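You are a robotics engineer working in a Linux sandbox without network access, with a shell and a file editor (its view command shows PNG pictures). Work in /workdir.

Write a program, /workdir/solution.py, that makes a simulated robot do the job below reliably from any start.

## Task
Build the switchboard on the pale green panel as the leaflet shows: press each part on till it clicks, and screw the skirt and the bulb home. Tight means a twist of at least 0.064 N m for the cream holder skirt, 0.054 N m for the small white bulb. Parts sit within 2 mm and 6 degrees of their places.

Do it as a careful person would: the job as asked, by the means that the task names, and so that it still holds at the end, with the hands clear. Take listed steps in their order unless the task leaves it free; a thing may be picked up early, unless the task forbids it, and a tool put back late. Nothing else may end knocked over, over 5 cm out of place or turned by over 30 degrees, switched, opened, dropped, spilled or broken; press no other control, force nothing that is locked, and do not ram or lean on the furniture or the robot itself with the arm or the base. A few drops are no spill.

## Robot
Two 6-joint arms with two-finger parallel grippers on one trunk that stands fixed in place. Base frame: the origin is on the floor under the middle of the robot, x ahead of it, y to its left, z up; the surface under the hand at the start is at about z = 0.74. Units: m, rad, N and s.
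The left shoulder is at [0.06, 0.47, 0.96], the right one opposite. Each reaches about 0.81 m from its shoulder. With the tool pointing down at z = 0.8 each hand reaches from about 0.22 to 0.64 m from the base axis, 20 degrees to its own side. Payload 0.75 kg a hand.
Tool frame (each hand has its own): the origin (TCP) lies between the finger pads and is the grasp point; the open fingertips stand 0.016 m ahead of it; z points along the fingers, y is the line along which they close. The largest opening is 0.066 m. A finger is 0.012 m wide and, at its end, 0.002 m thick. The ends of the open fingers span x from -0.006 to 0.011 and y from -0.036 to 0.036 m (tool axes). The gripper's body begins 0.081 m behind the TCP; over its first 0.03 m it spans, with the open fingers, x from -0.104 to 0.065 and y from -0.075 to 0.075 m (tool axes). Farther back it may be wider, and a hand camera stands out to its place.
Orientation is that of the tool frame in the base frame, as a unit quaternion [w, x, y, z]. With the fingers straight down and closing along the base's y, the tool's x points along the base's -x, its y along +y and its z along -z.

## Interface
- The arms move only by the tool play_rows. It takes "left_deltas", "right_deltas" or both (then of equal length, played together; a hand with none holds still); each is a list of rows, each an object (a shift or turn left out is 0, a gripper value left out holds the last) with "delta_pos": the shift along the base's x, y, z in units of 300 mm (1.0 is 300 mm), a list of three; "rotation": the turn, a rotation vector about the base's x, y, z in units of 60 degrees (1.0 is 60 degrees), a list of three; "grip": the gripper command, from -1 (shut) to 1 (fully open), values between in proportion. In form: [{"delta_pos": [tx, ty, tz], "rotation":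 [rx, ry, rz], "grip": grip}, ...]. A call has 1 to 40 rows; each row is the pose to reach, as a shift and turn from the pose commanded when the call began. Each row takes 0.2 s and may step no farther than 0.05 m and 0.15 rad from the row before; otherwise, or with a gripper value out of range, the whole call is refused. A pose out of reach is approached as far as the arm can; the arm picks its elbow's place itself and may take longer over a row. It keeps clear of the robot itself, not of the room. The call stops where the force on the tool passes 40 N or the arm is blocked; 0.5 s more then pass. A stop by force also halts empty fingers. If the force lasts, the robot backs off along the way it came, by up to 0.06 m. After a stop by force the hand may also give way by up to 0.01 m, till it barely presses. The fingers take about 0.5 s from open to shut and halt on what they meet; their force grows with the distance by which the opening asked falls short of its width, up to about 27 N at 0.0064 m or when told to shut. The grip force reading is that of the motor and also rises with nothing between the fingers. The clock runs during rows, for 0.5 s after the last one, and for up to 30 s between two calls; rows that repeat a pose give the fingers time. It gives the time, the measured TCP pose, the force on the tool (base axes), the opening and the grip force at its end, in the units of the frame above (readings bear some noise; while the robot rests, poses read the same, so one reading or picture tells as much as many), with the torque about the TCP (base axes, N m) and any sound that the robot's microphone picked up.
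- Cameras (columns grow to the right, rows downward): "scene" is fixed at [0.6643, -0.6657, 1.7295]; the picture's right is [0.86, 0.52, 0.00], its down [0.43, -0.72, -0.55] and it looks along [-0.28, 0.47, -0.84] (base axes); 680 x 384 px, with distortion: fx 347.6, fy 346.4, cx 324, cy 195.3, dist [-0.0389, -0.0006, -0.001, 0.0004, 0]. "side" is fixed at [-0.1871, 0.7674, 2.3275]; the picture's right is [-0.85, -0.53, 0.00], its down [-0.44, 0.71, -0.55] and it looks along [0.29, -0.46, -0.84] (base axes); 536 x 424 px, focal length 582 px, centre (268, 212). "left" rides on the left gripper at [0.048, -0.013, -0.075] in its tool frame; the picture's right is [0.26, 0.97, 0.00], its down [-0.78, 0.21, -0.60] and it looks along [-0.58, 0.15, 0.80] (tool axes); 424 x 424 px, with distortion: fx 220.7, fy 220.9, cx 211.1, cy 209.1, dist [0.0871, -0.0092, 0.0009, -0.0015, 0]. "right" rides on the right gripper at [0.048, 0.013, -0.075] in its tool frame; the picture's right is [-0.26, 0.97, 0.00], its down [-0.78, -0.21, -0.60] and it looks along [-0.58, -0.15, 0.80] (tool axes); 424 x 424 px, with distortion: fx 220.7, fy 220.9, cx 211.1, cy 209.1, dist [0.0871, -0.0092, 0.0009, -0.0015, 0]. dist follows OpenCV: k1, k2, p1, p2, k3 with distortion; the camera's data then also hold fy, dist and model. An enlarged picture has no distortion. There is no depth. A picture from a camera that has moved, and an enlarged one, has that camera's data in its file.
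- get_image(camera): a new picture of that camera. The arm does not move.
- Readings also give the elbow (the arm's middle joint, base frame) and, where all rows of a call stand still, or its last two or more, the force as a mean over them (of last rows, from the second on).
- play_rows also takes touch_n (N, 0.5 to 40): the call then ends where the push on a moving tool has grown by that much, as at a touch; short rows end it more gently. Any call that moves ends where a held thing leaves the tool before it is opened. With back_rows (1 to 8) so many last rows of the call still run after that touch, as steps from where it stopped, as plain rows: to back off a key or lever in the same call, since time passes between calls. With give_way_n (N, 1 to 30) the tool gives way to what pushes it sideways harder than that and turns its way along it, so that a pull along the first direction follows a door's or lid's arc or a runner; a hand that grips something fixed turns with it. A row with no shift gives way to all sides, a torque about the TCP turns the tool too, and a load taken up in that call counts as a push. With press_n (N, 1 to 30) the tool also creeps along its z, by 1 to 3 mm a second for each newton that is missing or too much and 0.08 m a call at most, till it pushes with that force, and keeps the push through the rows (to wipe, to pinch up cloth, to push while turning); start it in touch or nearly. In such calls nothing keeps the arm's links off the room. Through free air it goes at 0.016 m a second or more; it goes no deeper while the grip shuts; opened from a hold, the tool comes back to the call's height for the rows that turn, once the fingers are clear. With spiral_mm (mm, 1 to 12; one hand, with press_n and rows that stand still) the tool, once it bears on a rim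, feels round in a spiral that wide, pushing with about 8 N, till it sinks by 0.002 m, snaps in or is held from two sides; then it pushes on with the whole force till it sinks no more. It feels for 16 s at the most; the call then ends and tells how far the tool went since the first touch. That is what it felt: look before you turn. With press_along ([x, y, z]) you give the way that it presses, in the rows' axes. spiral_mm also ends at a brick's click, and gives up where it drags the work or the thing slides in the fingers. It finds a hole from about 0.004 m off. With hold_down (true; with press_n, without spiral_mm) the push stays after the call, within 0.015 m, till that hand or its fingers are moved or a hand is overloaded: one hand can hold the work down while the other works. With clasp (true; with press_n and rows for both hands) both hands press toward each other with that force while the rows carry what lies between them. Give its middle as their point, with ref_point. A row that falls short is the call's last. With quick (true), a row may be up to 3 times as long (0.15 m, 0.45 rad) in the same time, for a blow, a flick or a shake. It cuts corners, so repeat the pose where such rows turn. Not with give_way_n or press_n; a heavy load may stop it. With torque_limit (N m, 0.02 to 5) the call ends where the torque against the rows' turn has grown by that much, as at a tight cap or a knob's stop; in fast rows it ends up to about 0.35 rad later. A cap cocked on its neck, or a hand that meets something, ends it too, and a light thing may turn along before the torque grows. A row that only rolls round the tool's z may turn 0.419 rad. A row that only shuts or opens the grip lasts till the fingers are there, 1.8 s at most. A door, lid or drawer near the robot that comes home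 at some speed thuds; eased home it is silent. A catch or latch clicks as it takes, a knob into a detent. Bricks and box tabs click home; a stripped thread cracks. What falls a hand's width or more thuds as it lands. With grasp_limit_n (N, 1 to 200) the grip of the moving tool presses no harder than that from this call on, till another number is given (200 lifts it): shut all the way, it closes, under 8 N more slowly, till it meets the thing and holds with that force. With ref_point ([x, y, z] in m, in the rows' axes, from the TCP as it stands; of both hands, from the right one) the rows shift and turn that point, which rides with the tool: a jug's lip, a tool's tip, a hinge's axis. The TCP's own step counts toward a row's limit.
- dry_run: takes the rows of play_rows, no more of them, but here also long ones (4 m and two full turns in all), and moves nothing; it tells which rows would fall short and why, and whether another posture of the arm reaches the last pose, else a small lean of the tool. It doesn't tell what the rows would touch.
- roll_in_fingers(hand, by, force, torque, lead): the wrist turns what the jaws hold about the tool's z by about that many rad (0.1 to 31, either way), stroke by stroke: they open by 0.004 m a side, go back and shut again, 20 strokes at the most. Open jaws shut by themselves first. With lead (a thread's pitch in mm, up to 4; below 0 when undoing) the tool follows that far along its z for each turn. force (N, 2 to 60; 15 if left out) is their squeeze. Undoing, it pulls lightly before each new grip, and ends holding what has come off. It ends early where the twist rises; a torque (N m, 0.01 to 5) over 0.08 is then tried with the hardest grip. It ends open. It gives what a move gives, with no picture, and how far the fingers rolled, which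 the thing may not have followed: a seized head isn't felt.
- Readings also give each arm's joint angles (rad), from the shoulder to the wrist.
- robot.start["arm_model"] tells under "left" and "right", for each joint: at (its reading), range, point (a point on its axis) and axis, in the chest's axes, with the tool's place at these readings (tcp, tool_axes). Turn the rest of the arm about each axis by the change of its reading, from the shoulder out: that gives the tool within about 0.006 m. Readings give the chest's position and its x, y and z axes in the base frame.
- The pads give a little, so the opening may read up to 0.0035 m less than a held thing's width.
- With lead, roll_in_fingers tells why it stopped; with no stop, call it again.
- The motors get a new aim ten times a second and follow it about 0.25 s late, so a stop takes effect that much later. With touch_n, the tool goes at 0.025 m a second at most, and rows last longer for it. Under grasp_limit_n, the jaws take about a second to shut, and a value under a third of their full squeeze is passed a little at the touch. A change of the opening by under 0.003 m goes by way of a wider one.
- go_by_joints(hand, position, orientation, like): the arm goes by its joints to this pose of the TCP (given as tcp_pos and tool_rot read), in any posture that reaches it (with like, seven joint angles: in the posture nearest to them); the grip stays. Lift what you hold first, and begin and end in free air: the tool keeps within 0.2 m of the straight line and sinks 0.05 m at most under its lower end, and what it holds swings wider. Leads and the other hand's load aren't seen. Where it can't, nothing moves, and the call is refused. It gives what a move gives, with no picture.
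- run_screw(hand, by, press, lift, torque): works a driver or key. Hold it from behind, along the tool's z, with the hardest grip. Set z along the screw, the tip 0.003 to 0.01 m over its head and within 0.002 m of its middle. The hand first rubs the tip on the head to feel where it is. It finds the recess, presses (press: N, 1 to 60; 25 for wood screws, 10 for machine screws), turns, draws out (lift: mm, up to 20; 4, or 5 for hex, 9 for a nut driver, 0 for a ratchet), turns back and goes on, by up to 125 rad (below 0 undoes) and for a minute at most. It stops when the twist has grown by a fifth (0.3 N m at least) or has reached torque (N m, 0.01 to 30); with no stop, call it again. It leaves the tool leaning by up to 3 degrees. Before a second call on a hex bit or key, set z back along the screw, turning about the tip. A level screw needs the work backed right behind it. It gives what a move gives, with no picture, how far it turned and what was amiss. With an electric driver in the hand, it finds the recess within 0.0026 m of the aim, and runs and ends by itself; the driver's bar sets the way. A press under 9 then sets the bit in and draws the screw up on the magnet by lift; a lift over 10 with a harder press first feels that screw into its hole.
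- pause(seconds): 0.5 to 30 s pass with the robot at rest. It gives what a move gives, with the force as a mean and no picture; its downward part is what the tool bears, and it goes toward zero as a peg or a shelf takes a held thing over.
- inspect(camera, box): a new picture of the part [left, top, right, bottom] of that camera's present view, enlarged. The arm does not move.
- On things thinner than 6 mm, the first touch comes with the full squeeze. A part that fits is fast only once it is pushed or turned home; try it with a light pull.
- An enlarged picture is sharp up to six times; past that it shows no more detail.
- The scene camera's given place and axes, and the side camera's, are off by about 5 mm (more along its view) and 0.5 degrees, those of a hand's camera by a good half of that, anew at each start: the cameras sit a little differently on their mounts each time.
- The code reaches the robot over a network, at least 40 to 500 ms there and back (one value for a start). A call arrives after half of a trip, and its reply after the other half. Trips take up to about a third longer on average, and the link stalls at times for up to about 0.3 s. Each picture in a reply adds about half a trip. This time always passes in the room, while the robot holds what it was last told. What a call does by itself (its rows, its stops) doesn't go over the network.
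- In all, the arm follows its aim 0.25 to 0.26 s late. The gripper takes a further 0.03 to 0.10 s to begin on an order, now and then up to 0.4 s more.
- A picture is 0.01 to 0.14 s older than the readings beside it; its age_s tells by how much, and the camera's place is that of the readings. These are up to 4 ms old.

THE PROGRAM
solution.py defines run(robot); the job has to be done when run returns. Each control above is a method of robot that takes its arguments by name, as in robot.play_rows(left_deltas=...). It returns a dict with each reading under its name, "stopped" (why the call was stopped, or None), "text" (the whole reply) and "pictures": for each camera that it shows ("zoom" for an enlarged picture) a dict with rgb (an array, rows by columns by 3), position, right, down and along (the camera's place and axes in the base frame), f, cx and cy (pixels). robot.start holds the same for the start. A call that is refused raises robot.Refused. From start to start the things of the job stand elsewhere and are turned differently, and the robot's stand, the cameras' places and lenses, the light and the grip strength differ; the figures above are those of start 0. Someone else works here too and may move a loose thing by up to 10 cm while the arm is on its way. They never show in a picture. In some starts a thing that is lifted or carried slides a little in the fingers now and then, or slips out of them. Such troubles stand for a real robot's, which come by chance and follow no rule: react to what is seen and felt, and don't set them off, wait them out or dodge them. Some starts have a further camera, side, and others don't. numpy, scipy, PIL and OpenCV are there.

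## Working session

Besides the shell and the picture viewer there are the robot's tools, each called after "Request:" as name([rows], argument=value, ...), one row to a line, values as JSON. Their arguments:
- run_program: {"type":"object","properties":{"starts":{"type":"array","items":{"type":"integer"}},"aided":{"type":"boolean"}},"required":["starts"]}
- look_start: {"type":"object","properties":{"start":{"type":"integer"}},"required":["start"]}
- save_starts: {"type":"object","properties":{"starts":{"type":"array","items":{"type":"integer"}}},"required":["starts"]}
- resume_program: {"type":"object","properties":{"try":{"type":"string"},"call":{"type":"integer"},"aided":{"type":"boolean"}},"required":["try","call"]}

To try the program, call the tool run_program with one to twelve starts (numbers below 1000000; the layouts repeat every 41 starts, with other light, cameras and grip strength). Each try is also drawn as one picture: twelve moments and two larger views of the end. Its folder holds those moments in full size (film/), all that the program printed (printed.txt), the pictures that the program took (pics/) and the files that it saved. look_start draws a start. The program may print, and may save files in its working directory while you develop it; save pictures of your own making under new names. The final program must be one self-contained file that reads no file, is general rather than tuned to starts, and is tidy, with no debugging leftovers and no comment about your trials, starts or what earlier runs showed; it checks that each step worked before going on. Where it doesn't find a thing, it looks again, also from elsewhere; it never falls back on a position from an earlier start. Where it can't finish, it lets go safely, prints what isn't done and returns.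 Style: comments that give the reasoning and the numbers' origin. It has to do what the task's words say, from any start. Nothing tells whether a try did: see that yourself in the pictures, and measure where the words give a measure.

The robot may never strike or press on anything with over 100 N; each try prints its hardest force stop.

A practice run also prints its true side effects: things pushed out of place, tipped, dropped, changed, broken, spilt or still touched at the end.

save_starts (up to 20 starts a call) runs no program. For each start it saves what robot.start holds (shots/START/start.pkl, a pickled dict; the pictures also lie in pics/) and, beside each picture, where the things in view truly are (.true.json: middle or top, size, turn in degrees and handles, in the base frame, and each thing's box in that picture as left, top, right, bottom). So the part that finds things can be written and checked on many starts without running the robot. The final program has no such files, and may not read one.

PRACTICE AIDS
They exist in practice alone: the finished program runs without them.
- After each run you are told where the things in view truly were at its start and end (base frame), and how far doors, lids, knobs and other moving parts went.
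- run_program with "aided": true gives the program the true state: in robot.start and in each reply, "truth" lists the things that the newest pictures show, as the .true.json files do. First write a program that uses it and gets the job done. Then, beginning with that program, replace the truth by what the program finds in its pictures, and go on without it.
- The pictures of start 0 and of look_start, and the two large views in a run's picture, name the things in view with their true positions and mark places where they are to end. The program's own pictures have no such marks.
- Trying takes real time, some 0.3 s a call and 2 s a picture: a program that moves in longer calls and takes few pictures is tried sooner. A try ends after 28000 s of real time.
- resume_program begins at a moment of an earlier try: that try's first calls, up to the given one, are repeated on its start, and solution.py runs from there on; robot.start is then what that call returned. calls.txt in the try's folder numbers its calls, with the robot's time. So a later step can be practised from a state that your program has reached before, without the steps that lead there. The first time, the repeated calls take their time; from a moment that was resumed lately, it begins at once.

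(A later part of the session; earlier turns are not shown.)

Request:
run_program(starts=[64,65,67,68,69,70,71,72,73,74,75,76])

```text
start 64: the program ran to its end; ended at 1732 s after 1021 calls; force stops 0; side effects: none; picture: runs/029_start64/film.png
truly, at the start (base frame, m): black circuit breaker middle [0.37, 0.315, 0.77], turned -179.0 degrees; white fuse base middle [0.631, 0.251, 0.758], turned 167.0 degrees; white fuse carrier middle [0.463, 0.33, 0.762], turned -137.0 degrees; brown fuse base middle [0.661, 0.369, 0.757], turned 44.0 degrees; brown fuse carrier middle [0.573, 0.463, 0.762], turned 173.0 degrees; cream light switch middle [0.515, 0.568, 0.752], turned -100.0 degrees; cream light switch middle [0.549, 0.299, 0.761], turned -86.0 degrees; cream light switch middle [0.636, 0.475, 0.761], turned 79.0 degrees; rubber cable bush middle [0.347, 0.427, 0.748], turned 69.0 degrees; rubber cable bush middle [0.531, 0.604, 0.748], turned -29.0 degrees; pilot lamp body middle [0.716, 0.488, 0.752], turned 118.0 degrees; red lamp lens middle [0.433, 0.588, 0.748], turned -153.0 degrees; grey fan regulator middle [0.387, -0.1, 0.766], turned 19.0 degrees; black regulator knob middle [0.614, 0.011, 0.757], turned 91.0 degrees; outlet contact base middle [0.681, -0.188, 0.754], turned -70.0 degrees; white outlet cover middle [0.597, -0.272, 0.755], turned -136.0 degrees
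truly, at the end (base frame, m): black circuit breaker middle [0.537, 0.226, 0.785], turned -90.0 degrees; white fuse base middle [0.537, 0.178, 0.773], turned 90.0 degrees; white fuse carrier middle [0.537, 0.178, 0.784], turned -90.0 degrees; brown fuse base middle [0.537, 0.134, 0.773], turned 90.0 degrees; brown fuse carrier middle [0.537, 0.134, 0.785], turned 90.0 degrees; cream light switch middle [0.459, 0.154, 0.775], turned -90.0 degrees; cream light switch middle [0.459, 0.23, 0.775], turned 90.0 degrees; cream light switch middle [0.459, 0.192, 0.775], turned 90.0 degrees; rubber cable bush middle [0.414, 0.211, 0.772], turned -18.0 degrees; rubber cable bush middle [0.414, 0.171, 0.772], turned 160.0 degrees; pilot lamp body middle [0.544, 0.099, 0.776], turned 107.0 degrees; red lamp lens middle [0.544, 0.099, 0.789], turned -30.0 degrees; grey fan regulator middle [0.453, 0.101, 0.78], turned 90.0 degrees; black regulator knob middle [0.453, 0.101, 0.795], turned -120.0 degrees; outlet contact base middle [0.453, 0.032, 0.773], turned -90.0 degrees; white outlet cover middle [0.453, 0.032, 0.782], turned -90.0 degrees
DONE [] {}

start 65: the program ran to its end; ended at 2253 s after 1108 calls; force stops 0; side effects: none; picture: runs/029_start65/film.png
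truly, at the start (base frame, m): black circuit breaker middle [0.645, 0.104, 0.77], turned -72.0 degrees; white fuse base middle [0.419, 0.454, 0.749], turned 75.0 degrees; white fuse carrier middle [0.569, 0.365, 0.762], turned -33.0 degrees; brown fuse base middle [0.473, 0.178, 0.758], turned 148.0 degrees; brown fuse carrier middle [0.334, 0.006, 0.751], turned 25.0 degrees; cream light switch middle [0.348, 0.283, 0.757], turned -98.0 degrees; cream light switch middle [0.575, 0.203, 0.761], turned -126.0 degrees; cream light switch middle [0.434, 0.295, 0.761], turned 3.0 degrees; rubber cable bush middle [0.673, 0.322, 0.748], turned -78.0 degrees; rubber cable bush middle [0.629, 0.368, 0.757], turned 136.0 degrees; pilot lamp body middle [0.449, 0.34, 0.761], turned -91.0 degrees; red lamp lens middle [0.643, 0.247, 0.757], turned -116.0 degrees; grey fan regulator middle [0.429, -0.436, 0.766], turned -176.0 degrees; black regulator knob middle [0.467, -0.373, 0.757], turned -113.0 degrees; outlet contact base middle [0.582, -0.222, 0.759], turned 108.0 degrees; white outlet cover middle [0.561, -0.387, 0.755], turned -42.0 degrees
truly, at the end (base frame, m): black circuit breaker middle [0.537, 0.074, 0.785], turned -90.0 degrees; white fuse base middle [0.537, 0.026, 0.773], turned -90.0 degrees; white fuse carrier middle [0.536, 0.026, 0.784], turned -90.0 degrees; brown fuse base middle [0.537, -0.018, 0.773], turned -89.0 degrees; brown fuse carrier middle [0.536, -0.018, 0.784], turned -89.0 degrees; cream light switch middle [0.459, 0.002, 0.775], turned 90.0 degrees; cream light switch middle [0.459, 0.078, 0.775], turned -90.0 degrees; cream light switch middle [0.459, 0.04, 0.775], turned -90.0 degrees; rubber cable bush middle [0.414, 0.019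, 0.772], turned 120.0 degrees; rubber cable bush middle [0.414, 0.059, 0.772], turned 99.0 degrees; pilot lamp body middle [0.544, -0.053, 0.776], turned 167.0 degrees; red lamp lens middle [0.544, -0.053, 0.789], turned -16.0 degrees; grey fan regulator middle [0.453, -0.051, 0.78], turned 90.0 degrees; black regulator knob middle [0.453, -0.051, 0.795], turned -80.0 degrees; outlet contact base middle [0.452, -0.12, 0.773], turned 90.0 degrees; white outlet cover middle [0.452, -0.12, 0.782], turned 90.0 degrees
DONE [] {}

start 67: the program ran to its end; ended at 2930 s after 1562 calls; force stops 0; side effects: none; picture: runs/029_start67/film.png
truly, at the start (base frame, m): black circuit breaker middle [0.618, -0.101, 0.768], turned -151.0 degrees; white fuse base middle [0.481, 0.453, 0.749], turned -72.0 degrees; white fuse carrier middle [0.584, 0.142, 0.762], turned -79.0 degrees; brown fuse base middle [0.594, 0.02, 0.758], turned 92.0 degrees; brown fuse carrier middle [0.379, 0.222, 0.762], turned 3.0 degrees; cream light switch middle [0.32, 0.285, 0.761], turned 60.0 degrees; cream light switch middle [0.286, 0.369, 0.752], turned 164.0 degrees; cream light switch middle [0.4, 0.379, 0.761], turned 96.0 degrees; rubber cable bush middle [0.4, 0.335, 0.757], turned 39.0 degrees; rubber cable bush middle [0.296, -0.057, 0.748], turned 173.0 degrees; pilot lamp body middle [0.603, 0.321, 0.761], turned -20.0 degrees; red lamp lens middle [0.543, 0.197, 0.757], turned -3.0 degrees; grey fan regulator middle [0.511, -0.428, 0.766], turned -56.0 degrees; black regulator knob middle [0.322, -0.356, 0.757], turned -12.0 degrees; outlet contact base middle [0.381, -0.459, 0.756], turned -145.0 degrees; white outlet cover middle [0.427, -0.301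, 0.755], turned 156.0 degrees
truly, at the end (base frame, m): black circuit breaker middle [0.487, 0.074, 0.785], turned 90.0 degrees; white fuse base middle [0.487, 0.026, 0.773], turned 90.0 degrees; white fuse carrier middle [0.486, 0.026, 0.784], turned -90.0 degrees; brown fuse base middle [0.487, -0.018, 0.773], turned -90.0 degrees; brown fuse carrier middle [0.486, -0.018, 0.784], turned 90.0 degrees; cream light switch middle [0.409, 0.078, 0.775], turned -90.0 degrees; cream light switch middle [0.409, 0.002, 0.775], turned 90.0 degrees; cream light switch middle [0.409, 0.04, 0.775], turned 90.0 degrees; rubber cable bush middle [0.364, 0.059, 0.772], turned -146.0 degrees; rubber cable bush middle [0.364, 0.019, 0.772], turned 18.0 degrees; pilot lamp body middle [0.493, -0.053, 0.777], turned 2.0 degrees; red lamp lens middle [0.493, -0.053, 0.79], turned 34.0 degrees; grey fan regulator middle [0.403, -0.051, 0.78], turned -180.0 degrees; black regulator knob middle [0.403, -0.051, 0.795], turned 152.0 degrees; outlet contact base middle [0.403, -0.12, 0.773], turned 90.0 degrees; white outlet cover middle [0.403, -0.12, 0.782], turned 90.0 degrees
DONE [] {'bush 1': 1, 'lamp body': 2}

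start 68: the program ran to its end; ended at 1557 s after 1072 calls; force stops 36, the hardest at 61 N; side effects: sw fan is still touched; sw knob is still touched; picture: runs/029_start68/film.png
truly, at the start (base frame, m): black circuit breaker middle [0.64, 0.271, 0.761], turned 41.0 degrees; white fuse base middle [0.554, 0.383, 0.758], turned 81.0 degrees; white fuse carrier middle [0.341, 0.451, 0.753], turned -111.0 degrees; brown fuse base middle [0.597, -0.001, 0.758], turned -124.0 degrees; brown fuse carrier middle [0.295, 0.3, 0.753], turned 22.0 degrees; cream light switch middle [0.612, 0.075, 0.759], turned 54.0 degrees; cream light switch middle [0.452, 0.27, 0.761], turned -83.0 degrees; cream light switch middle [0.388, 0.192, 0.761], turned 39.0 degrees; rubber cable bush middle [0.544, 0.167, 0.757], turned 126.0 degrees; rubber cable bush middle [0.509, 0.135, 0.757], turned 115.0 degrees; pilot lamp body middle [0.405, 0.437, 0.752], turned -111.0 degrees; red lamp lens middle [0.485, 0.362, 0.757], turned 80.0 degrees; grey fan regulator middle [0.332, -0.351, 0.766], turned -172.0 degrees; black regulator knob middle [0.623, -0.232, 0.752], turned -106.0 degrees; outlet contact base middle [0.508, -0.345, 0.759], turned 106.0 degrees; white outlet cover middle [0.588, -0.374, 0.755], turned -61.0 degrees
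truly, at the end (base frame, m): black circuit breaker middle [0.488, 0.076, 0.785], turned 90.0 degrees; white fuse base middle [0.488, 0.028, 0.773], turned -89.0 degrees; white fuse carrier middle [0.488, 0.028, 0.784], turned 91.0 degrees; brown fuse base middle [0.488, -0.016, 0.773], turned -90.0 degrees; brown fuse carrier middle [0.488, -0.016, 0.785], turned 91.0 degrees; cream light switch middle [0.41, 0.08, 0.775], turned 90.0 degrees; cream light switch middle [0.41, 0.004, 0.775], turned 90.0 degrees; cream light switch middle [0.41, 0.042, 0.775], turned 90.0 degrees; rubber cable bush middle [0.365, 0.021, 0.772], turned 103.0 degrees; rubber cable bush middle [0.365, 0.061, 0.772], turned 41.0 degrees; pilot lamp body middle [0.495, -0.051, 0.776], turned 36.0 degrees; red lamp lens middle [0.485, 0.363, 0.757], turned 80.0 degrees; grey fan regulator middle [0.488, -0.42, 0.766], turned 100.0 degrees; black regulator knob middle [0.47, -0.425, 0.785], turned 136.0 degrees; outlet contact base middle [0.51, -0.344, 0.759], turned 106.0 degrees; white outlet cover middle [0.59, -0.373, 0.755], turned -61.0 degrees
In getting clear: stopped in row 3 (right hand): the force on the tool passed its limit at 40 N (the readings are from after the stop); the commanded pose is now the measured one.
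In getting clear: stopped in row 3 (right hand): the force on the tool passed its limit at 46 N (the readings are from after the stop); the commanded pose is now the measured one.
In getting clear: stopped in row 3 (right hand): the force on the tool passed its limit at 52 N (the readings are from after the stop); the commanded pose is now the measured one.
FAILED [12] Trouble(Trouble('stopped in row 3 (right hand): the force on the tool passed its limit at 48 N (the

start 69: the program ran to its end; ended at 1678 s after 1033 calls; force stops 0; side effects: none; picture: runs/029_start69/film.png
truly, at the start (base frame, m): black circuit breaker middle [0.333, 0.333, 0.77], turned 93.0 degrees; white fuse base middle [0.505, 0.463, 0.749], turned -177.0 degrees; white fuse carrier middle [0.594, -0.033, 0.762], turned 91.0 degrees; brown fuse base middle [0.339, 0.411, 0.754], turned 83.0 degrees; brown fuse carrier middle [0.548, 0.387, 0.762], turned -165.0 degrees; cream light switch middle [0.333, 0.2, 0.761], turned 127.0 degrees; cream light switch middle [0.726, 0.329, 0.752], turned 56.0 degrees; cream light switch middle [0.301, -0.022, 0.758], turned 70.0 degrees; rubber cable bush middle [0.385, -0.184, 0.757], turned -133.0 degrees; rubber cable bush middle [0.395, 0.202, 0.757], turned -38.0 degrees; pilot lamp body middle [0.423, 0.16, 0.761], turned 15.0 degrees; red lamp lens middle [0.559, 0.239, 0.757], turned -38.0 degrees; grey fan regulator middle [0.624, -0.336, 0.762], turned 169.0 degrees; black regulator knob middle [0.299, -0.235, 0.748], turned -89.0 degrees; outlet contact base middle [0.568, -0.414, 0.759], turned -174.0 degrees; white outlet cover middle [0.427, -0.462, 0.751], turned 78.0 degrees
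truly, at the end (base frame, m): black circuit breaker middle [0.488, 0.074, 0.785], turned -90.0 degrees; white fuse base middle [0.488, 0.026, 0.773], turned -90.0 degrees; white fuse carrier middle [0.487, 0.026, 0.784], turned 90.0 degrees; brown fuse base middle [0.488, -0.018, 0.773], turned -90.0 degrees; brown fuse carrier middle [0.487, -0.018, 0.785], turned 90.0 degrees; cream light switch middle [0.41, 0.04, 0.775], turned 90.0 degrees; cream light switch middle [0.41, 0.002, 0.775], turned 90.0 degrees; cream light switch middle [0.41, 0.078, 0.775], turned 90.0 degrees; rubber cable bush middle [0.365, 0.019, 0.772], turned 43.0 degrees; rubber cable bush middle [0.365, 0.059, 0.772], turned 119.0 degrees; pilot lamp body middle [0.495, -0.053, 0.776], turned 37.0 degrees; red lamp lens middle [0.495, -0.053, 0.789], turned -25.0 degrees; grey fan regulator middle [0.404, -0.051, 0.78], turned -90.0 degrees; black regulator knob middle [0.404, -0.051, 0.795], turned -89.0 degrees; outlet contact base middle [0.404, -0.12, 0.773], turned -90.0 degrees; white outlet cover middle [0.404, -0.12, 0.782], turned 90.0 degrees
DONE [] {}

start 70: the program ran to its end; ended at 1779 s after 1038 calls; force stops 0; side effects: none; picture: runs/029_start70/film.png
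truly, at the start (base frame, m): black circuit breaker middle [0.626, -0.122, 0.765], turned 6.0 degrees; white fuse base middle [0.588, 0.276, 0.758], turned 147.0 degrees; white fuse carrier middle [0.479, 0.456, 0.753], turned -30.0 degrees; brown fuse base middle [0.308, 0.144, 0.757], turned -83.0 degrees; brown fuse carrier middle [0.633, 0.058, 0.751], turned 148.0 degrees; cream light switch middle [0.589, -0.051, 0.761], turned -128.0 degrees; cream light switch middle [0.434, 0.184, 0.761], turned -177.0 degrees; cream light switch middle [0.603, 0.37, 0.761], turned 26.0 degrees; rubber cable bush middle [0.436, 0.256, 0.757], turned 124.0 degrees; rubber cable bush middle [0.526, 0.17, 0.757], turned -69.0 degrees; pilot lamp body middle [0.365, 0.346, 0.761], turned 106.0 degrees; red lamp lens middle [0.3, 0.341, 0.748], turned -70.0 degrees; grey fan regulator middle [0.405, -0.38, 0.766], turned 28.0 degrees; black regulator knob middle [0.684, -0.28, 0.748], turned 3.0 degrees; outlet contact base middle [0.429, -0.248, 0.759], turned -126.0 degrees; white outlet cover middle [0.458, -0.505, 0.746], turned -84.0 degrees
truly, at the end (base frame, m): black circuit breaker middle [0.487, 0.074, 0.785], turned 90.0 degrees; white fuse base middle [0.487, 0.026, 0.773], turned 91.0 degrees; white fuse carrier middle [0.486, 0.026, 0.784], turned 91.0 degrees; brown fuse base middle [0.487, -0.018, 0.773], turned -90.0 degrees; brown fuse carrier middle [0.486, -0.018, 0.785], turned 90.0 degrees; cream light switch middle [0.409, 0.04, 0.775], turned -90.0 degrees; cream light switch middle [0.409, 0.078, 0.775], turned 90.0 degrees; cream light switch middle [0.409, 0.002, 0.775], turned 90.0 degrees; rubber cable bush middle [0.364, 0.019, 0.772],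 turned -66.0 degrees; rubber cable bush middle [0.364, 0.059, 0.772], turned 69.0 degrees; pilot lamp body middle [0.494, -0.053, 0.776], turned -132.0 degrees; red lamp lens middle [0.494, -0.053, 0.789], turned 42.0 degrees; grey fan regulator middle [0.403, -0.051, 0.78], turned -180.0 degrees; black regulator knob middle [0.403, -0.051, 0.795], turned -79.0 degrees; outlet contact base middle [0.403, -0.12, 0.773], turned -90.0 degrees; white outlet cover middle [0.403, -0.12, 0.782], turned 90.0 degrees
DONE [] {}

start 71: the program ran to its end; ended at 1792 s after 1041 calls; force stops 0; side effects: none; picture: runs/029_start71/film.png
truly, at the start (base frame, m): black circuit breaker middle [0.49, 0.098, 0.77], turned 97.0 degrees; white fuse base middle [0.593, -0.125, 0.758], turned 132.0 degrees; white fuse carrier middle [0.54, 0.374, 0.751], turned -109.0 degrees; brown fuse base middle [0.61, 0.034, 0.757], turned -107.0 degrees; brown fuse carrier middle [0.435, 0.406, 0.753], turned -73.0 degrees; cream light switch middle [0.294, -0.1, 0.755], turned -155.0 degrees; cream light switch middle [0.394, 0.177, 0.761], turned -36.0 degrees; cream light switch middle [0.296, 0.339, 0.752], turned -26.0 degrees; rubber cable bush middle [0.315, 0.418, 0.748], turned 117.0 degrees; rubber cable bush middle [0.465, 0.341, 0.757], turned -161.0 degrees; pilot lamp body middle [0.622, 0.235, 0.749], turned 90.0 degrees; red lamp lens middle [0.546, 0.189, 0.757], turned -118.0 degrees; grey fan regulator middle [0.467, -0.266, 0.766], turned 115.0 degrees; black regulator knob middle [0.406, -0.303, 0.757], turned -120.0 degrees; outlet contact base middle [0.45, -0.509, 0.755], turned 91.0 degrees; white outlet cover middle [0.352, -0.562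, 0.746], turned -112.0 degrees
truly, at the end (base frame, m): black circuit breaker middle [0.487, 0.025, 0.785], turned 90.0 degrees; white fuse base middle [0.487, -0.023, 0.773], turned 90.0 degrees; white fuse carrier middle [0.487, -0.023, 0.785], turned 90.0 degrees; brown fuse base middle [0.487, -0.067, 0.773], turned -90.0 degrees; brown fuse carrier middle [0.487, -0.067, 0.784], turned 90.0 degrees; cream light switch middle [0.409, 0.029, 0.775], turned 90.0 degrees; cream light switch middle [0.409, -0.009, 0.775], turned -90.0 degrees; cream light switch middle [0.409, -0.047, 0.775], turned 90.0 degrees; rubber cable bush middle [0.364, -0.029, 0.772], turned -69.0 degrees; rubber cable bush middle [0.364, 0.011, 0.772], turned -69.0 degrees; pilot lamp body middle [0.494, -0.102, 0.776], turned -151.0 degrees; red lamp lens middle [0.494, -0.102, 0.789], turned 51.0 degrees; grey fan regulator middle [0.403, -0.1, 0.78], turned -90.0 degrees; black regulator knob middle [0.403, -0.1, 0.795], turned 9.0 degrees; outlet contact base middle [0.403, -0.169, 0.773], turned 90.0 degrees; white outlet cover middle [0.403, -0.169, 0.782], turned 90.0 degrees
DONE [] {}

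start 72: the program ran to its end; ended at 2007 s after 1101 calls; force stops 0; side effects: none; picture: runs/029_start72/film.png
truly, at the start (base frame, m): black circuit breaker middle [0.357, 0.277, 0.77], turned -155.0 degrees; white fuse base middle [0.561, 0.191, 0.758], turned 106.0 degrees; white fuse carrier middle [0.622, 0.237, 0.753], turned -22.0 degrees; brown fuse base middle [0.395, 0.373, 0.749], turned -134.0 degrees; brown fuse carrier middle [0.285, 0.329, 0.753], turned 1.0 degrees; cream light switch middle [0.275, -0.193, 0.752], turned 10.0 degrees; cream light switch middle [0.293, 0.108, 0.752], turned 13.0 degrees; cream light switch middle [0.505, 0.262, 0.761], turned 166.0 degrees; rubber cable bush middle [0.305, 0.167, 0.746], turned -89.0 degrees; rubber cable bush middle [0.58, 0.136, 0.757], turned 144.0 degrees; pilot lamp body middle [0.632, 0.079, 0.752], turned 158.0 degrees; red lamp lens middle [0.407, 0.211, 0.757], turned 127.0 degrees; grey fan regulator middle [0.379, -0.399, 0.766], turned 93.0 degrees; black regulator knob middle [0.374, -0.559, 0.748], turned 150.0 degrees; outlet contact base middle [0.534, -0.598, 0.75], turned -6.0 degrees; white outlet cover middle [0.559, -0.32, 0.755], turned -124.0 degrees
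truly, at the end (base frame, m): black circuit breaker middle [0.489, -0.024, 0.785], turned 90.0 degrees; white fuse base middle [0.489, -0.072, 0.773], turned 90.0 degrees; white fuse carrier middle [0.489, -0.072, 0.785], turned -90.0 degrees; brown fuse base middle [0.489, -0.116, 0.773], turned 90.0 degrees; brown fuse carrier middle [0.489, -0.116, 0.785], turned 90.0 degrees; cream light switch middle [0.411, -0.058, 0.775], turned -90.0 degrees; cream light switch middle [0.411, -0.02, 0.775], turned 90.0 degrees; cream light switch middle [0.411, -0.096, 0.775], turned 90.0 degrees; rubber cable bush middle [0.366, -0.039, 0.772], turned 81.0 degrees; rubber cable bush middle [0.366, -0.079, 0.772], turned 107.0 degrees; pilot lamp body middle [0.496, -0.151, 0.776], turned 17.0 degrees; red lamp lens middle [0.496, -0.151, 0.789], turned 73.0 degrees; grey fan regulator middle [0.405, -0.149, 0.78], turned -90.0 degrees; black regulator knob middle [0.405, -0.149, 0.795], turned 102.0 degrees; outlet contact base middle [0.405, -0.218, 0.773], turned -90.0 degrees; white outlet cover middle [0.405, -0.218, 0.782], turned -90.0 degrees
DONE [] {}

start 73: the program ran to its end; ended at 4107 s after 2555 calls; force stops 1, the hardest at 40 N; side effects: sw holder is still touched; picture: runs/029_start73/film.png
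truly, at the start (base frame, m): black circuit breaker middle [0.317, 0.157, 0.77], turned 89.0 degrees; white fuse base middle [0.66, 0.314, 0.749], turned -81.0 degrees; white fuse carrier middle [0.294, 0.318, 0.757], turned -87.0 degrees; brown fuse base middle [0.652, 0.235, 0.749], turned 4.0 degrees; brown fuse carrier middle [0.304, 0.453, 0.753], turned 0.0 degrees; cream light switch middle [0.509, 0.352, 0.761], turned 162.0 degrees; cream light switch middle [0.418, 0.475, 0.752], turned 149.0 degrees; cream light switch middle [0.293, 0.107, 0.752], turned -2.0 degrees; rubber cable bush middle [0.572, 0.384, 0.757], turned 107.0 degrees; rubber cable bush middle [0.277, 0.403, 0.748], turned -57.0 degrees; pilot lamp body middle [0.566, 0.134, 0.761], turned -96.0 degrees; red lamp lens middle [0.524, 0.411, 0.748], turned -154.0 degrees; grey fan regulator middle [0.335, -0.427, 0.766], turned 83.0 degrees; black regulator knob middle [0.398, -0.306, 0.757], turned 28.0 degrees; outlet contact base middle [0.611, -0.221, 0.758], turned 37.0 degrees; white outlet cover middle [0.455, -0.267, 0.755], turned 180.0 degrees
truly, at the end (base frame, m): black circuit breaker middle [0.489, 0.075, 0.785], turned -90.0 degrees; white fuse base middle [0.489, 0.027, 0.773], turned -90.0 degrees; white fuse carrier middle [0.488, 0.027, 0.785], turned 90.0 degrees; brown fuse base middle [0.489, -0.017, 0.773], turned 90.0 degrees; brown fuse carrier middle [0.488, -0.016, 0.784], turned 90.0 degrees; cream light switch middle [0.411, 0.041, 0.775], turned 90.0 degrees; cream light switch middle [0.411, 0.003, 0.775], turned -90.0 degrees; cream light switch middle [0.411, 0.079, 0.775], turned -90.0 degrees; rubber cable bush middle [0.366, 0.06, 0.772],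 turned -127.0 degrees; rubber cable bush middle [0.366, 0.02, 0.772], turned -163.0 degrees; pilot lamp body middle [0.496, -0.052, 0.776], turned -46.0 degrees; red lamp lens middle [0.496, -0.052, 0.789], turned 35.0 degrees; grey fan regulator middle [0.511, -0.423, 0.766], turned 29.0 degrees; black regulator knob middle [0.511, -0.423, 0.781], turned -3.0 degrees; outlet contact base middle [0.612, -0.221, 0.757], turned 36.0 degrees; white outlet cover middle [0.455, -0.267, 0.755], turned 180.0 degrees
FAILED [12] SystemError('dev time cap')

start 74: the program ran to its end; ended at 1501 s after 952 calls; force stops 0; side effects: none; picture: runs/029_start74/film.png
truly, at the start (base frame, m): black circuit breaker middle [0.532, 0.259, 0.77], turned -145.0 degrees; white fuse base middle [0.629, 0.29, 0.749], turned -178.0 degrees; white fuse carrier middle [0.304, 0.451, 0.759], turned -109.0 degrees; brown fuse base middle [0.34, 0.344, 0.758], turned 165.0 degrees; brown fuse carrier middle [0.685, 0.33, 0.753], turned -166.0 degrees; cream light switch middle [0.312, 0.514, 0.752], turned -40.0 degrees; cream light switch middle [0.49, 0.569, 0.752], turned -35.0 degrees; cream light switch middle [0.613, 0.184, 0.759], turned 116.0 degrees; rubber cable bush middle [0.571, 0.091, 0.757], turned 156.0 degrees; rubber cable bush middle [0.515, 0.438, 0.757], turned 18.0 degrees; pilot lamp body middle [0.366, 0.254, 0.761], turned 109.0 degrees; red lamp lens middle [0.28, 0.227, 0.748], turned -147.0 degrees; grey fan regulator middle [0.336, -0.129, 0.766], turned 172.0 degrees; black regulator knob middle [0.377, -0.341, 0.757], turned -62.0 degrees; outlet contact base middle [0.421, -0.268, 0.759], turned 22.0 degrees; white outlet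 cover middle [0.303, -0.23, 0.752], turned 69.0 degrees
truly, at the end (base frame, m): black circuit breaker middle [0.488, 0.175, 0.785], turned 90.0 degrees; white fuse base middle [0.488, 0.127, 0.773], turned 90.0 degrees; white fuse carrier middle [0.488, 0.127, 0.784], turned 90.0 degrees; brown fuse base middle [0.488, 0.083, 0.773], turned 90.0 degrees; brown fuse carrier middle [0.487, 0.083, 0.785], turned 90.0 degrees; cream light switch middle [0.41, 0.141, 0.775], turned 90.0 degrees; cream light switch middle [0.41, 0.103, 0.775], turned -90.0 degrees; cream light switch middle [0.41, 0.179, 0.775], turned -90.0 degrees; rubber cable bush middle [0.365, 0.16, 0.772], turned -35.0 degrees; rubber cable bush middle [0.365, 0.12, 0.772], turned -113.0 degrees; pilot lamp body middle [0.495, 0.048, 0.776], turned -78.0 degrees; red lamp lens middle [0.495, 0.048, 0.789], turned 45.0 degrees; grey fan regulator middle [0.404, 0.05, 0.78], turned 0.0 degrees; black regulator knob middle [0.404, 0.05, 0.795], turned 168.0 degrees; outlet contact base middle [0.404, -0.019, 0.773], turned -90.0 degrees; white outlet cover middle [0.404, -0.019, 0.782], turned -91.0 degrees
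DONE [] {}

start 75: the program ran to its end; ended at 2127 s after 1044 calls; force stops 0; side effects: none; picture: runs/029_start75/film.png
truly, at the start (base frame, m): black circuit breaker middle [0.419, 0.081, 0.77], turned -3.0 degrees; white fuse base middle [0.295, 0.232, 0.749], turned -1.0 degrees; white fuse carrier middle [0.558, 0.213, 0.762], turned 94.0 degrees; brown fuse base middle [0.597, 0.278, 0.758], turned 26.0 degrees; brown fuse carrier middle [0.638, 0.107, 0.751], turned 46.0 degrees; cream light switch middle [0.568, 0.016, 0.761], turned 35.0 degrees; cream light switch middle [0.374, 0.28, 0.761], turned -44.0 degrees; cream light switch middle [0.421, 0.347, 0.752], turned -148.0 degrees; rubber cable bush middle [0.556, -0.149, 0.757], turned -18.0 degrees; rubber cable bush middle [0.437, 0.234, 0.757], turned 39.0 degrees; pilot lamp body middle [0.399, 0.192, 0.761], turned 157.0 degrees; red lamp lens middle [0.497, 0.199, 0.757], turned 90.0 degrees; grey fan regulator middle [0.613, -0.207, 0.764], turned 169.0 degrees; black regulator knob middle [0.454, -0.578, 0.748], turned 149.0 degrees; outlet contact base middle [0.354, -0.599, 0.75], turned 178.0 degrees; white outlet cover middle [0.582, -0.334, 0.755], turned -74.0 degrees
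truly, at the end (base frame, m): black circuit breaker middle [0.486, -0.026, 0.785], turned -90.0 degrees; white fuse base middle [0.486, -0.074, 0.773], turned 90.0 degrees; white fuse carrier middle [0.486, -0.074, 0.784], turned -90.0 degrees; brown fuse base middle [0.486, -0.118, 0.773], turned -90.0 degrees; brown fuse carrier middle [0.486, -0.118, 0.784], turned 90.0 degrees; cream light switch middle [0.408, -0.022, 0.775], turned 90.0 degrees; cream light switch middle [0.408, -0.06, 0.775], turned 90.0 degrees; cream light switch middle [0.408, -0.098, 0.775], turned -90.0 degrees; rubber cable bush middle [0.363, -0.041, 0.772], turned 56.0 degrees; rubber cable bush middle [0.363, -0.081, 0.772], turned -133.0 degrees; pilot lamp body middle [0.493, -0.153, 0.776], turned 153.0 degrees; red lamp lens middle [0.493, -0.153, 0.789], turned -16.0 degrees; grey fan regulator middle [0.402, -0.151, 0.78], turned -90.0 degrees; black regulator knob middle [0.402, -0.151, 0.795], turned 163.0 degrees; outlet contact base middle [0.402, -0.22, 0.773], turned -90.0 degrees; white outlet cover middle [0.402, -0.22, 0.782], turned 89.0 degrees
DONE [] {}

start 76: the program ran to its end; ended at 1895 s after 1097 calls; force stops 0; side effects: none; picture: runs/029_start76/film.png
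truly, at the start (base frame, m): black circuit breaker middle [0.329, 0.304, 0.77], turned 58.0 degrees; white fuse base middle [0.452, 0.463, 0.749], turned -97.0 degrees; white fuse carrier middle [0.64, 0.334, 0.751], turned -143.0 degrees; brown fuse base middle [0.552, 0.156, 0.758], turned 102.0 degrees; brown fuse carrier middle [0.489, 0.315, 0.762], turned -157.0 degrees; cream light switch middle [0.328, 0.216, 0.761], turned -1.0 degrees; cream light switch middle [0.34, 0.467, 0.752], turned -35.0 degrees; cream light switch middle [0.369, 0.174, 0.761], turned -174.0 degrees; rubber cable bush middle [0.593, 0.098, 0.757], turned -142.0 degrees; rubber cable bush middle [0.425, 0.404, 0.746], turned -40.0 degrees; pilot lamp body middle [0.359, 0.385, 0.761], turned 54.0 degrees; red lamp lens middle [0.524, 0.449, 0.748], turned -140.0 degrees; grey fan regulator middle [0.47, -0.225, 0.766], turned -5.0 degrees; black regulator knob middle [0.409, -0.369, 0.757], turned 2.0 degrees; outlet contact base middle [0.452, -0.439, 0.759], turned -83.0 degrees; white outlet cover middle [0.557, -0.397, 0.755], turned 116.0 degrees
truly, at the end (base frame, m): black circuit breaker middle [0.487, 0.075, 0.785], turned -90.0 degrees; white fuse base middle [0.487, 0.027, 0.773], turned -90.0 degrees; white fuse carrier middle [0.486, 0.027, 0.784], turned 90.0 degrees; brown fuse base middle [0.486, -0.017, 0.773], turned 90.0 degrees; brown fuse carrier middle [0.486, -0.017, 0.784], turned -90.0 degrees; cream light switch middle [0.409, 0.041, 0.775], turned -90.0 degrees; cream light switch middle [0.408, 0.003, 0.775], turned 90.0 degrees; cream light switch middle [0.409, 0.079, 0.775], turned -90.0 degrees; rubber cable bush middle [0.364, 0.06, 0.772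], turned -165.0 degrees; rubber cable bush middle [0.364, 0.02, 0.772], turned 169.0 degrees; pilot lamp body middle [0.493, -0.052, 0.776], turned -36.0 degrees; red lamp lens middle [0.493, -0.052, 0.789], turned 0.0 degrees; grey fan regulator middle [0.402, -0.05, 0.78], turned -90.0 degrees; black regulator knob middle [0.402, -0.05, 0.795], turned 81.0 degrees; outlet contact base middle [0.402, -0.119, 0.773], turned 90.0 degrees; white outlet cover middle [0.402, -0.119, 0.782], turned -90.0 degrees
DONE [] {}
```

```bash
cd /workdir && cat dev/sm.py && python3 dev/sm.py '029_*' | cut -c1-260
```

```text
import sys,re,glob,collections
for f in sorted(glob.glob('/workdir/runs/%s/log.txt'%sys.argv[1]),key=lambda f:int(re.findall(r'start(\d+)',f)[0])):
    L=open(f).read(); print('##',f.split('/')[-2],re.findall(r'cpu.*',L)[-1:] ,re.findall(r'DONE.*',L))
    parts=re.split(r'===== ',L); calls=[int(c) for c in re.findall(r'== state \w+ call (\d+)',L)]+[max([0]+[int(c) for c in re.findall(r'call (\d+)',L)])]
    for k,p in enumerate(parts):
        tr=collections.Counter(re.sub(r'^Trouble |the |[\d.]+','',t)[:60] for t in re.findall(r'TROUBLE (.*?) [\w>]*\n',p))
        pops=len(re.findall(r'!! .*pop',p)); n=calls[k]-calls[k-1] if 0<k<len(calls) else 0
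        if tr or pops>int(sys.argv[2] if len(sys.argv)>2 else 0) or 'UNBAL' in p or 'FAILED' in p or n>110:
            print('  ',re.sub(r"[(']|,.*",'',p.split('\n')[0])[:18] if k else 'prep','n%d'%n,'pop%d'%pops if pops else '','UNBAL' if 'UNBAL' in p else '','FAILED' if 'STEP FAILED' in p else '',dict(tr) or '')
## 029_start64 ['cpu 141 real 1619 rss 761'] ['DONE [] {}']
   prep n0    {'Stuck no grasp takes knob': 1}
   13 lens n49 pop1   
   16 skirt n121 pop1   
   17 cover n46 pop1   
   18 bulb n195 pop1   {'bulb has slid in fingers': 1}
## 029_start65 ['cpu 152 real 1881 rss 733'] ['DONE [] {}']
   4 brown carrier n109 pop1   {'brown carrier does not click': 1}
   12 knob n48 pop1   
   13 lens n69 pop1   
   16 skirt n113 pop1   
   17 cover n46 pop1   
   18 bulb n135 pop1   
## 029_start67 ['cpu 202 real 2502 rss 696'] ["DONE [] {'bush 1': 1, 'lamp body': 2}"]
   1 white base n101 pop1   {'white base does not click': 1}
   2 brown base n49    {'brown base is not in fingers': 1}
   3 white carrier n59    {'white carrier has slid in fingers': 1}
   4 brown carrier n45 pop1   
   5 switch n105 pop1   {'switch does not click': 1}
   8 bush n212 pop1 UNBAL  {'bush does not click': 1}
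   13 lens n187 pop6 UNBAL  
   16 skirt n119 pop1   
   18 bulb n131 pop1   
## 029_start68 ['cpu 122 real 1530 rss 416'] []
   3 white carrier n226 pop2 UNBAL  
   4 brown carrier n44 pop1   
   10 regulator n99 pop1   {'regulator does not click': 1}
   12 knob n244 pop20  FAILED {'knob does not click': 1, 'stopped in row  (right hand): force on tool passed its limit': 33}
## 029_start69 ['cpu 137 real 1559 rss 696'] ['DONE [] {}']
   0 breaker n53    {'stopped in row  (left hand): held thing left tool; commanded': 1}
   8 bush n42    {'bush does not go into its seat': 1}
   16 skirt n122 pop1   
   17 cover n46 pop1   
   18 bulb n162 pop1   
## 029_start70 ['cpu 137 real 1574 rss 689'] ['DONE [] {}']
   13 lens n51 pop1   
   16 skirt n131 pop1   
   17 cover n49 pop1   
   18 bulb n153 pop1   
## 029_start71 ['cpu 152 real 1601 rss 666'] ['DONE [] {}']
   13 lens n71 pop1   
   16 skirt n111    {'skirt does not go down onto its thread': 1}
   17 cover n46 pop1   
   18 bulb n161 pop2   
## 029_start72 ['cpu 176 real 1715 rss 757'] ['DONE [] {}']
   18 bulb n140 pop1   
## 029_start73 ['cpu 975 real 3600 rss 543'] []
   3 white carrier n44 pop1   
   12 knob n1961 pop1  FAILED {'knob does not go into its seat': 1, 'knob does not click': 1, 'knob is not to be found': 10}
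   13 lens n49 pop1   
## 029_start74 ['cpu 119 real 1432 rss 759'] ['DONE [] {}']
   1 white base n47    {'fingers have met something': 1}
   13 lens n52 pop1   
   16 skirt n146    {'skirt does not go down onto its thread': 2}
   17 cover n49 pop1   
   18 bulb n150 pop1   
## 029_start75 ['cpu 148 real 1837 rss 753'] ['DONE [] {}']
   3 white carrier n67 pop1   
   16 skirt n128 pop1   
   18 bulb n133 pop1   
## 029_start76 ['cpu 154 real 1701 rss 676'] ['DONE [] {}']
   3 white carrier n66 pop1   
   4 brown carrier n45 pop1   
   10 regulator n42    {'regulator is not where it was': 1}
   13 lens n74 pop2   
   16 skirt n116 pop1   
   17 cover n49 pop1   
   18 bulb n165 pop1   {'bulb does not go down onto its thread': 1}
```

```bash
cd /workdir && cat dev/st.py; python3 dev/st.py 029_start73 12 '.' | head -120 | cut -c1-230
```

```text
import sys,re,glob
# usage: st.py RUN STEP REGEX [first last]
L=open('/workdir/runs/%s/log.txt'%sys.argv[1]).read(); p=[p for p in L.split('===== ') if p.startswith(sys.argv[2]+' ')][0]
out=[]
for l in p.split('\n'):
    if re.search(sys.argv[3],l):
        l=re.sub(r' +',' ',l.strip()).replace('[ ','[').replace(' ]',']').replace(' []','').replace("heard: ","").replace("; the commanded pose is now the measured one","").replace('call ','').replace('share ','')
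        l=re.sub(r'\[[^\]\']*\]',lambda m:re.sub(r'(\d\.\d)\d+',r'\1',m.group(0)),l) if 'place' not in l else l
        out.append(l[:150])
a,b=(int(sys.argv[4]),int(sys.argv[5])) if len(sys.argv)>4 else (0,60)
print('##',sys.argv[1],sys.argv[2],len(out)); print('\n'.join(out[a:b]))
## 029_start73 12 170
12 ('knob', 'regulator')
139_see knob 0 q0.66 (403 -299)
140_see
plan right total 0.6 pinch [0. 0. 12.] lean 0 in part 0 w 25 open 36
141_lying 0.69 [0.5 -0.4 -0.1]
at [-0.1 0.1 -0.6] [-5.2 -3.2 5.4]
shut 23.5
142_held 0.72 w 23.5 [-0.8 0.3 -0.7] [-0.2 1.7 0.]
143_held 0.71 w 23.5 [0.4 0.1 -0.5] [0.0 -0.9 0.0]
144_panel 0.76 [-0.0 -0.0 0.0] [0.2 -0.2 0.0]
near [-0.3 -0.0 19.2] [0.1 -0.1 0.1] [-9. -11.1 2.8] 23.5
145_held 0.74 w 23.5 [0.0 0.0 -0.1] [-0.0 0.0 0.0]
146_panel 0.77 [-0.1 -0.3 -0.2] [0.2 -0.2 0.1]
step [0.1 -0.6 14.6] [-0.0 0.1 -0.2] [-6.7 -9.6 2.9] 23.5
step [-0.1 -0.0 13.2] [0.0 0.0 0.1] [-4.2 -5. 3.6] 23.5
mouth [-0.1 -0.0 13.2] [0.0 0.0 0.1] [-4.2 -5. 3.6] 23.5
in0 [0.5 0.9 12.1] [-0.0 -0.1 0.1] [0.5 2. 3.6] 23.5
in0 [0.0 0.5 9.9] [0.0 0.0 0.0] [-5.4 -4.8 4.3] 23.5
in0 [-0.4 0.5 8.9] [0.0 0.1 0.1] [-8.9 -11.2 6.1] 23.5
in0 [-0.7 0.6 8.6] [0.1 0.2 0.1] [-2.1 -1.3 7.3] 23.5
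in1 [-1.0 0.5 8.0] [0.1 0.2 0.0] [-12. -11.8 7.8] 23.5
in2 [-1.2 0.5 7.5] [0.2 0.2 0.0] [-11.1 -10.7 10.5] 23.5
relaxed [-1.2 0.5 7.5] [0.2 0.2 0.0] [-11.1 -10.7 10.5] 23.5
TROUBLE Trouble the knob does not go into its seat fetch>press_on
!! 556 recover>lift_clear>move ['snap, pop']
147_held 0.68 w 23.5 [0.1 0.0 -0.3] [-0.1 0.8 0.0]
148_held 0.68 w 23.5 [0.0 0.0 -0.0] [0.1 0.3 0.0]
149_panel 0.58 [0.1 -0.0 -0.6] [0.1 -0.1 0.0]
near [-0.0 -0.3 17.7] [-0.0 0.1 -0.0] [2.8 4. 4.1] 23.5
150_held 0.67 w 23.5 [0.0 -0. -0.0] [0.1 0.1 0.0]
151_panel 0.61 [-0.1 -0.0 -0.1] [0.3 -0.1 0.1]
step [-0.1 -0.4 13.5] [-0.2 0.4 -0.0] [3.6 3.7 4.2] 23.5
mouth [-0.1 -0.4 13.5] [-0.2 0.4 -0.0] [3.6 3.7 4.2] 23.5
in0 [-0.3 0.0 10.1] [0.1 0.1 -0.0] [1. 2.8 5.2] 23.5
in0 [-0.0 0.1 6.6] [0.2 0.0 -0.2] [2. 3.4 4.3] 23.5
in0 [-0.4 0.2 5.2] [0.2 0.0 -0.2] [3.3 2.6 5.4] 23.5
relaxed [-0.4 0.2 5.2] [0.2 0.0 -0.2] [3.3 2.6 5.4] 23.5
152_panel 0.71 [-0.1 0.2 1.1] [0.2 -0.2 0.3]
153_seated 0.65 [-0.4 -0.3 0.2] [-1.3 1.6 -0.0]
tips [0.5 1.1 0.4] [2. 1.9 6.6]
F3 [0.1 0.0 -1.1] [-0.0 0.0 -0.] [-13.1 -17.1 6.]
F6 [0.3 0.0 -1.2] [-0.2 0.1 -0.] [-13.2 -16.4 11.2]
F9 [0.5 0.0 -1.3] [-0.1 0.0 -0.] [-6.1 -7.7 16.2]
F12 [0.7 0.1 -1.3] [-0.0 -0.0 0.] [6.4 7.4 23.9]
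F15 [0.7 -0.0 -1.4] [-0. 0. -0.0] [-5.2 -5.7 22.8]
F18 [0.7 -0.0 -1.4] [-0. 0. -0.0] [5. 4.8 28.2]
F21 [0.7 -0.3 -1.2] [0.0 -0.0 -0.0] [12.1 15.3 32.2]
154_panel 0.68 [0.5 0.4 -0.1] [0.0 -0.1 -0.2]
155_seated 0.65 [-0.6 0.3 1.8] [1.0 1.4 -0.0]
at [-0.7 -0.2 -1.5] [3.9 4.5 4.4]
F3 [-0.2 -0.1 -0.7] [-0.1 0.1 -0.] [-1.6 -1.9 5.1]
F6 [-0.1 -0.1 -1.0] [-0.1 0.1 -0.] [-8. -10.4 10.4]
F9 [-0. -0.1 -1.2] [-0.1 0.0 0.] [-0.4 1.4 14.8]
F12 [0.1 -0.0 -1.1] [0.1 -0.0 0.] [-3.9 -3.4 18.8]
F15 [0.1 -0.2 -1.2] [-0.1 -0.1 0.] [-0.5 -1.4 20.8]
F18 [0.0 -0.3 -1.2] [-0.1 -0.1 0.0] [8. 9.6 26.6]
F21 [0.1 -0.3 -1.3] [-0. 0. 0.] [10.9 11.9 30.8]
156_held 0.76 w 22.8 [0.2 0.9 -2.2] [0.3 1.7 0.0]
157_panel 0.71 [0.0 0.5 -0.4] [0.0 -0.3 -0.1]
158_held 0.77 w 22.8 [0.2 0.1 -0.4] [-0.0 0.1 0.0]
```

```bash
cd /workdir && python3 dev/st.py 029_start73 12 '.' 60 90 | cut -c1-200; python3 dev/st.py 029_start67 8 '!!|pull|TROUB|MEND|UNBAL|seated|relaxed' | cut -c1-200;  python3 dev/st.py 029_start67 13 '!!|pull|TROUB|MEND|UNBAL|seated|relaxed' | cut -c1-200; for s in 1 5; do python3 dev/st.py 029_start67 $s '!!|pull|TROUB|MEND|UNBAL|seated|relaxed' | cut -c1-200; done
```

```text
## 029_start73 12 170
159_panel 0.61 [0.9 0.8 -0.9] [-0.2 0.3 0.2]
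pull 1.4448250050349554 [-0.5 -0.6 8.8] [-0.7 -0.8 -8.9] False
TROUBLE Trouble the knob does not click secure>press_again>try_pull
place: direct inf via 6.8 (6.6) drop 0 [0.51 -0.42 0.75] up 1.0
down [8.9 1.9 22.5] [-8.9 1.3 34.9]
!! 607 fetch>set_down>let_go>open_to ['stopped in row 1 (right hand): the force on the tool passed its limit at 40 N (the readings are from after the 
160_again 0.52 [0.6 0.3 -0.2]
161_see cover 2 q0.53 (516 -413)
162_see
163_see outlet base 16 q0.75 (616 -211)
164_see
leaflet 0.97 [250.5 -100.2 -18.4]
165_survey cover 8 q0.44 (519 -415); bulb 69 q0.81 (600 -442); holder 0 q0.69 (585 54); cover 0 q0.62 (460 -259); outlet base 16 q0.61 (616 -211); ski
leaflet 0.96 [250.4 -100.3 -18.0]
166_survey bulb 69 q0.81 (600 -442); holder 0 q0.71 (585 54); cover 10 q0.39 (517 -414); cover 0 q0.63 (460 -259); outlet base 15 q0.60 (616 -211); sk
leaflet 0.97 [250.5 -100.3 -18.0]
167_survey holder 0 q0.72 (585 54); cover 8 q0.38 (518 -415); bulb 69 q0.80 (600 -442); outlet base 16 q0.62 (616 -211); cover 0 q0.61 (459 -259); ski
TROUBLE Trouble the knob is not to be found fetch>locate
168_again 0.53 [-0.0 -0.1 0.0]
169_see lens 0 q0.70 (518 420)
170_see
leaflet 0.97 [250.3 -100.7 -18.4]
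171_survey bulb 68 q0.82 (600 -442); holder 0 q0.76 (585 54); cover 12 q0.41 (517 -414); cover 0 q0.65 (459 -259); outlet base 16 q0.55 (616 -211); sk
leaflet 0.95 [250.4 -100.4 -18.2]
172_survey holder 1 q0.70 (585 54); cover 0 q0.62 (459 -259); cover 7 q0.45 (517 -414); bulb 69 q0.78 (600 -442); outlet base 15 q0.54 (616 -211); ski
leaflet 0.97 [250.3 -100.4 -18.0]
173_survey bulb 69 q0.80 (600 -442); holder 1 q0.73 (585 54); cover 0 q0.66 (460 -259); cover 10 q0.42 (518 -415); outlet base 16 q0.56 (616 -211); co
TROUBLE Trouble the knob is not to be found fetch>locate
174_again 0.54 [-0.2 0.3 -0.3]
175_see
## 029_start67 8 28
!! DEAF
!! 658 fetch>press_on>slide_in>steer ['']
relaxed [1.1 1.3 1.6] [-0.2 0.1 0.0] [-11.2 16.1 -0.3] 11.9
166_seated 0.65 [0.0 0.4 0.6] [0.3 -0.4 0.0]
168_seated 0.74 [-0.5 0.0 0.1] [-0.0 0.4 0.]
!! 697 secure>press_again>press>relax ['pop']
pull 0.19905991704827208 [0.0 -1.4 10.6] [6.6 -9.8 -7.9] False
TROUBLE Trouble the bush does not click secure>press_again>try_pull
!! 730 fetch>press_on>slide_in>steer ['snap']
relaxed [1.0 1.5 1.7] [-0.5 0.2 0.1] [-4.9 9. 6.2] 12.8 ['snap']
MEND 1 bush
183_seated 0.65 [0.0 0.4 0.6] [0.2 -0.4 0.0]
MEND 1 bush
185_seated 0.65 [0. 0.4 0.6] [0.2 -0.3 0.0]
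MEND 1 bush
187_seated 0.66 [-0.0 0.4 0.6] [0.3 -0.3 0.0]
MEND 1 switch
189_seated 0.78 [0.1 0.1 0.6] [-0.8 0.5 -0.2]
MEND 1 switch
191_seated 0.76 [0.0 0.0 0.5] [-0.5 0.1 0.0]
MEND 1 switch
193_seated 0.76 [-0.0 0.0 0.7] [-0.7 0.1 -0.1]
MEND 1 bush
195_seated 0.64 [-0.0 0.2 0.9] [-0.1 -0.1 -0.0]
MEND 1 bush
197_seated 0.65 [-0.0 0.3 0.8] [-0.1 -0.0 -0.0]
UNBALANCED 1
199_seated 0.65 [0.0 0.1 -0.2] [-0.2 -0.1 0.0]
## 029_start67 13 38
relaxed [0.3 -0.0 3.2] [-0.0 -0.0 0.2] [-11. 13.3 5.2] 16.9
256_seated 0.78 [0.2 -0. 0.8] [-0.2 -0.1 -0.]
!! DEAF
!! 1024 secure>push_home>steer ['']
!! 1025 secure>push_home>press ['pop']
258_seated 0.74 [-0.2 0.2 0.3] [0.3 0.0 -0.0]
!! 1043 secure>press_again>press ['snap']
MEND 1 lamp body
260_seated 0.57 [0.0 -0.0 0.3] [-0.2 -0.1 -0.]
MEND 1 lens
262_seated 0.82 [-0.1 -0.0 -1.3] [-0.3 0.4 0.]
!! 1068 secure>mend>push_home>steer ['pop']
MEND 2 lamp body
264_seated 0.74 [0.1 -0.0 0.2] [-0.1 -0.3 -0.]
!! 1083 secure>mend>press_again>grip_gently>open_to ['pop']
!! 1084 secure>mend>press_again>press ['snap']
MEND 2 lens
266_seated 0.85 [-0.0 -0.1 -0.7] [-0.1 0.1 -0.]
!! 1092 secure>mend>push_home>settle>steer ['snap']
MEND 1 lamp body
268_seated 0.73 [0.2 0.2 -0.3] [0.3 -0.4 -0.]
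!! 1108 secure>mend>press_again>press>relax ['pop']
MEND 2 lens
270_seated 0.74 [-0.1 -0.1 -0.5] [-0.2 0.2 0.]
MEND 2 lamp body
272_seated 0.59 [0.1 0.1 0.1] [0.4 -0.2 0.]
!! 1136 secure>mend>press_again>press ['snap']
MEND 1 lens
274_seated 0.85 [-0.2 -0.0 -1.3] [-0.2 0.6 0.]
!! 1147 secure>mend>push_home>press ['pop']
MEND 2 lamp body
276_seated 0.78 [0.0 0.0 0.2] [-0.0 -0.3 -0.0]
!! 1162 secure>mend>press_again>press ['snap']
MEND 1 lens
278_seated 0.83 [-0.1 -0.0 -1.1] [-0.3 0.1 0.]
!! 1173 secure>mend>push_home>press ['pop']
UNBALANCED 2
280_seated 0.84 [-0.1 0.1 -1.0] [0.0 0.1 -0.0]
## 029_start67 1 11
!! DEAF
!! 225 fetch>press_on>press ['']
relaxed [0.6 -1. 1.2] [-0.2 -0.1 -0.0] [-17.3 14.7 -0.3] 52.7
036_seated 0.78 [0.0 0.2 1.2] [1.0 -0.2 0.1]
038_seated 0.78 [0.0 0.1 1.0] [0.7 -0.7 0.1]
!! 266 secure>press_again>try_pull>move ['pop']
pull 1.709849701285071 [1.1 -1.0 11.] [6.4 -5.4 -8.1] False
TROUBLE Trouble the white base does not click secure>press_again>try_pull
!! 298 fetch>press_on>press ['snap']
relaxed [1.1 -0.7 0.8] [-0.2 -0.2 0.0] [-3.2 2.1 0.] 53.1
053_seated 0.77 [0.0 0.0 1.1] [0.8 -0.9 -0.0]
## 029_start67 5 11
!! DEAF
!! 479 fetch>press_on>press ['']
relaxed [-0.6 0.1 1.1] [-0.0 0.1 0.0] [-9.6 8.9 -0.5] 22.4
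114_seated 0.83 [-0.2 -0.0 0.1] [0.2 -0.3 0.0]
116_seated 0.83 [-0.3 -0.0 0.5] [0.0 0.0 -0.0]
!! 523 secure>press_again>try_pull>move ['pop']
pull 0.4165356911133289 [0.4 -0.9 9.8] [8.8 -9.2 -7.7] False
TROUBLE Trouble the switch does not click secure>press_again>try_pull
!! 556 fetch>press_on>press ['snap']
relaxed [1.8 0.6 0.9] [-0.0 0.4 0.1] [-2.6 2.8 -1.2] 22.7
131_seated 0.78 [0.1 0.1 1.1] [-0.0 0.4 0.0]
```

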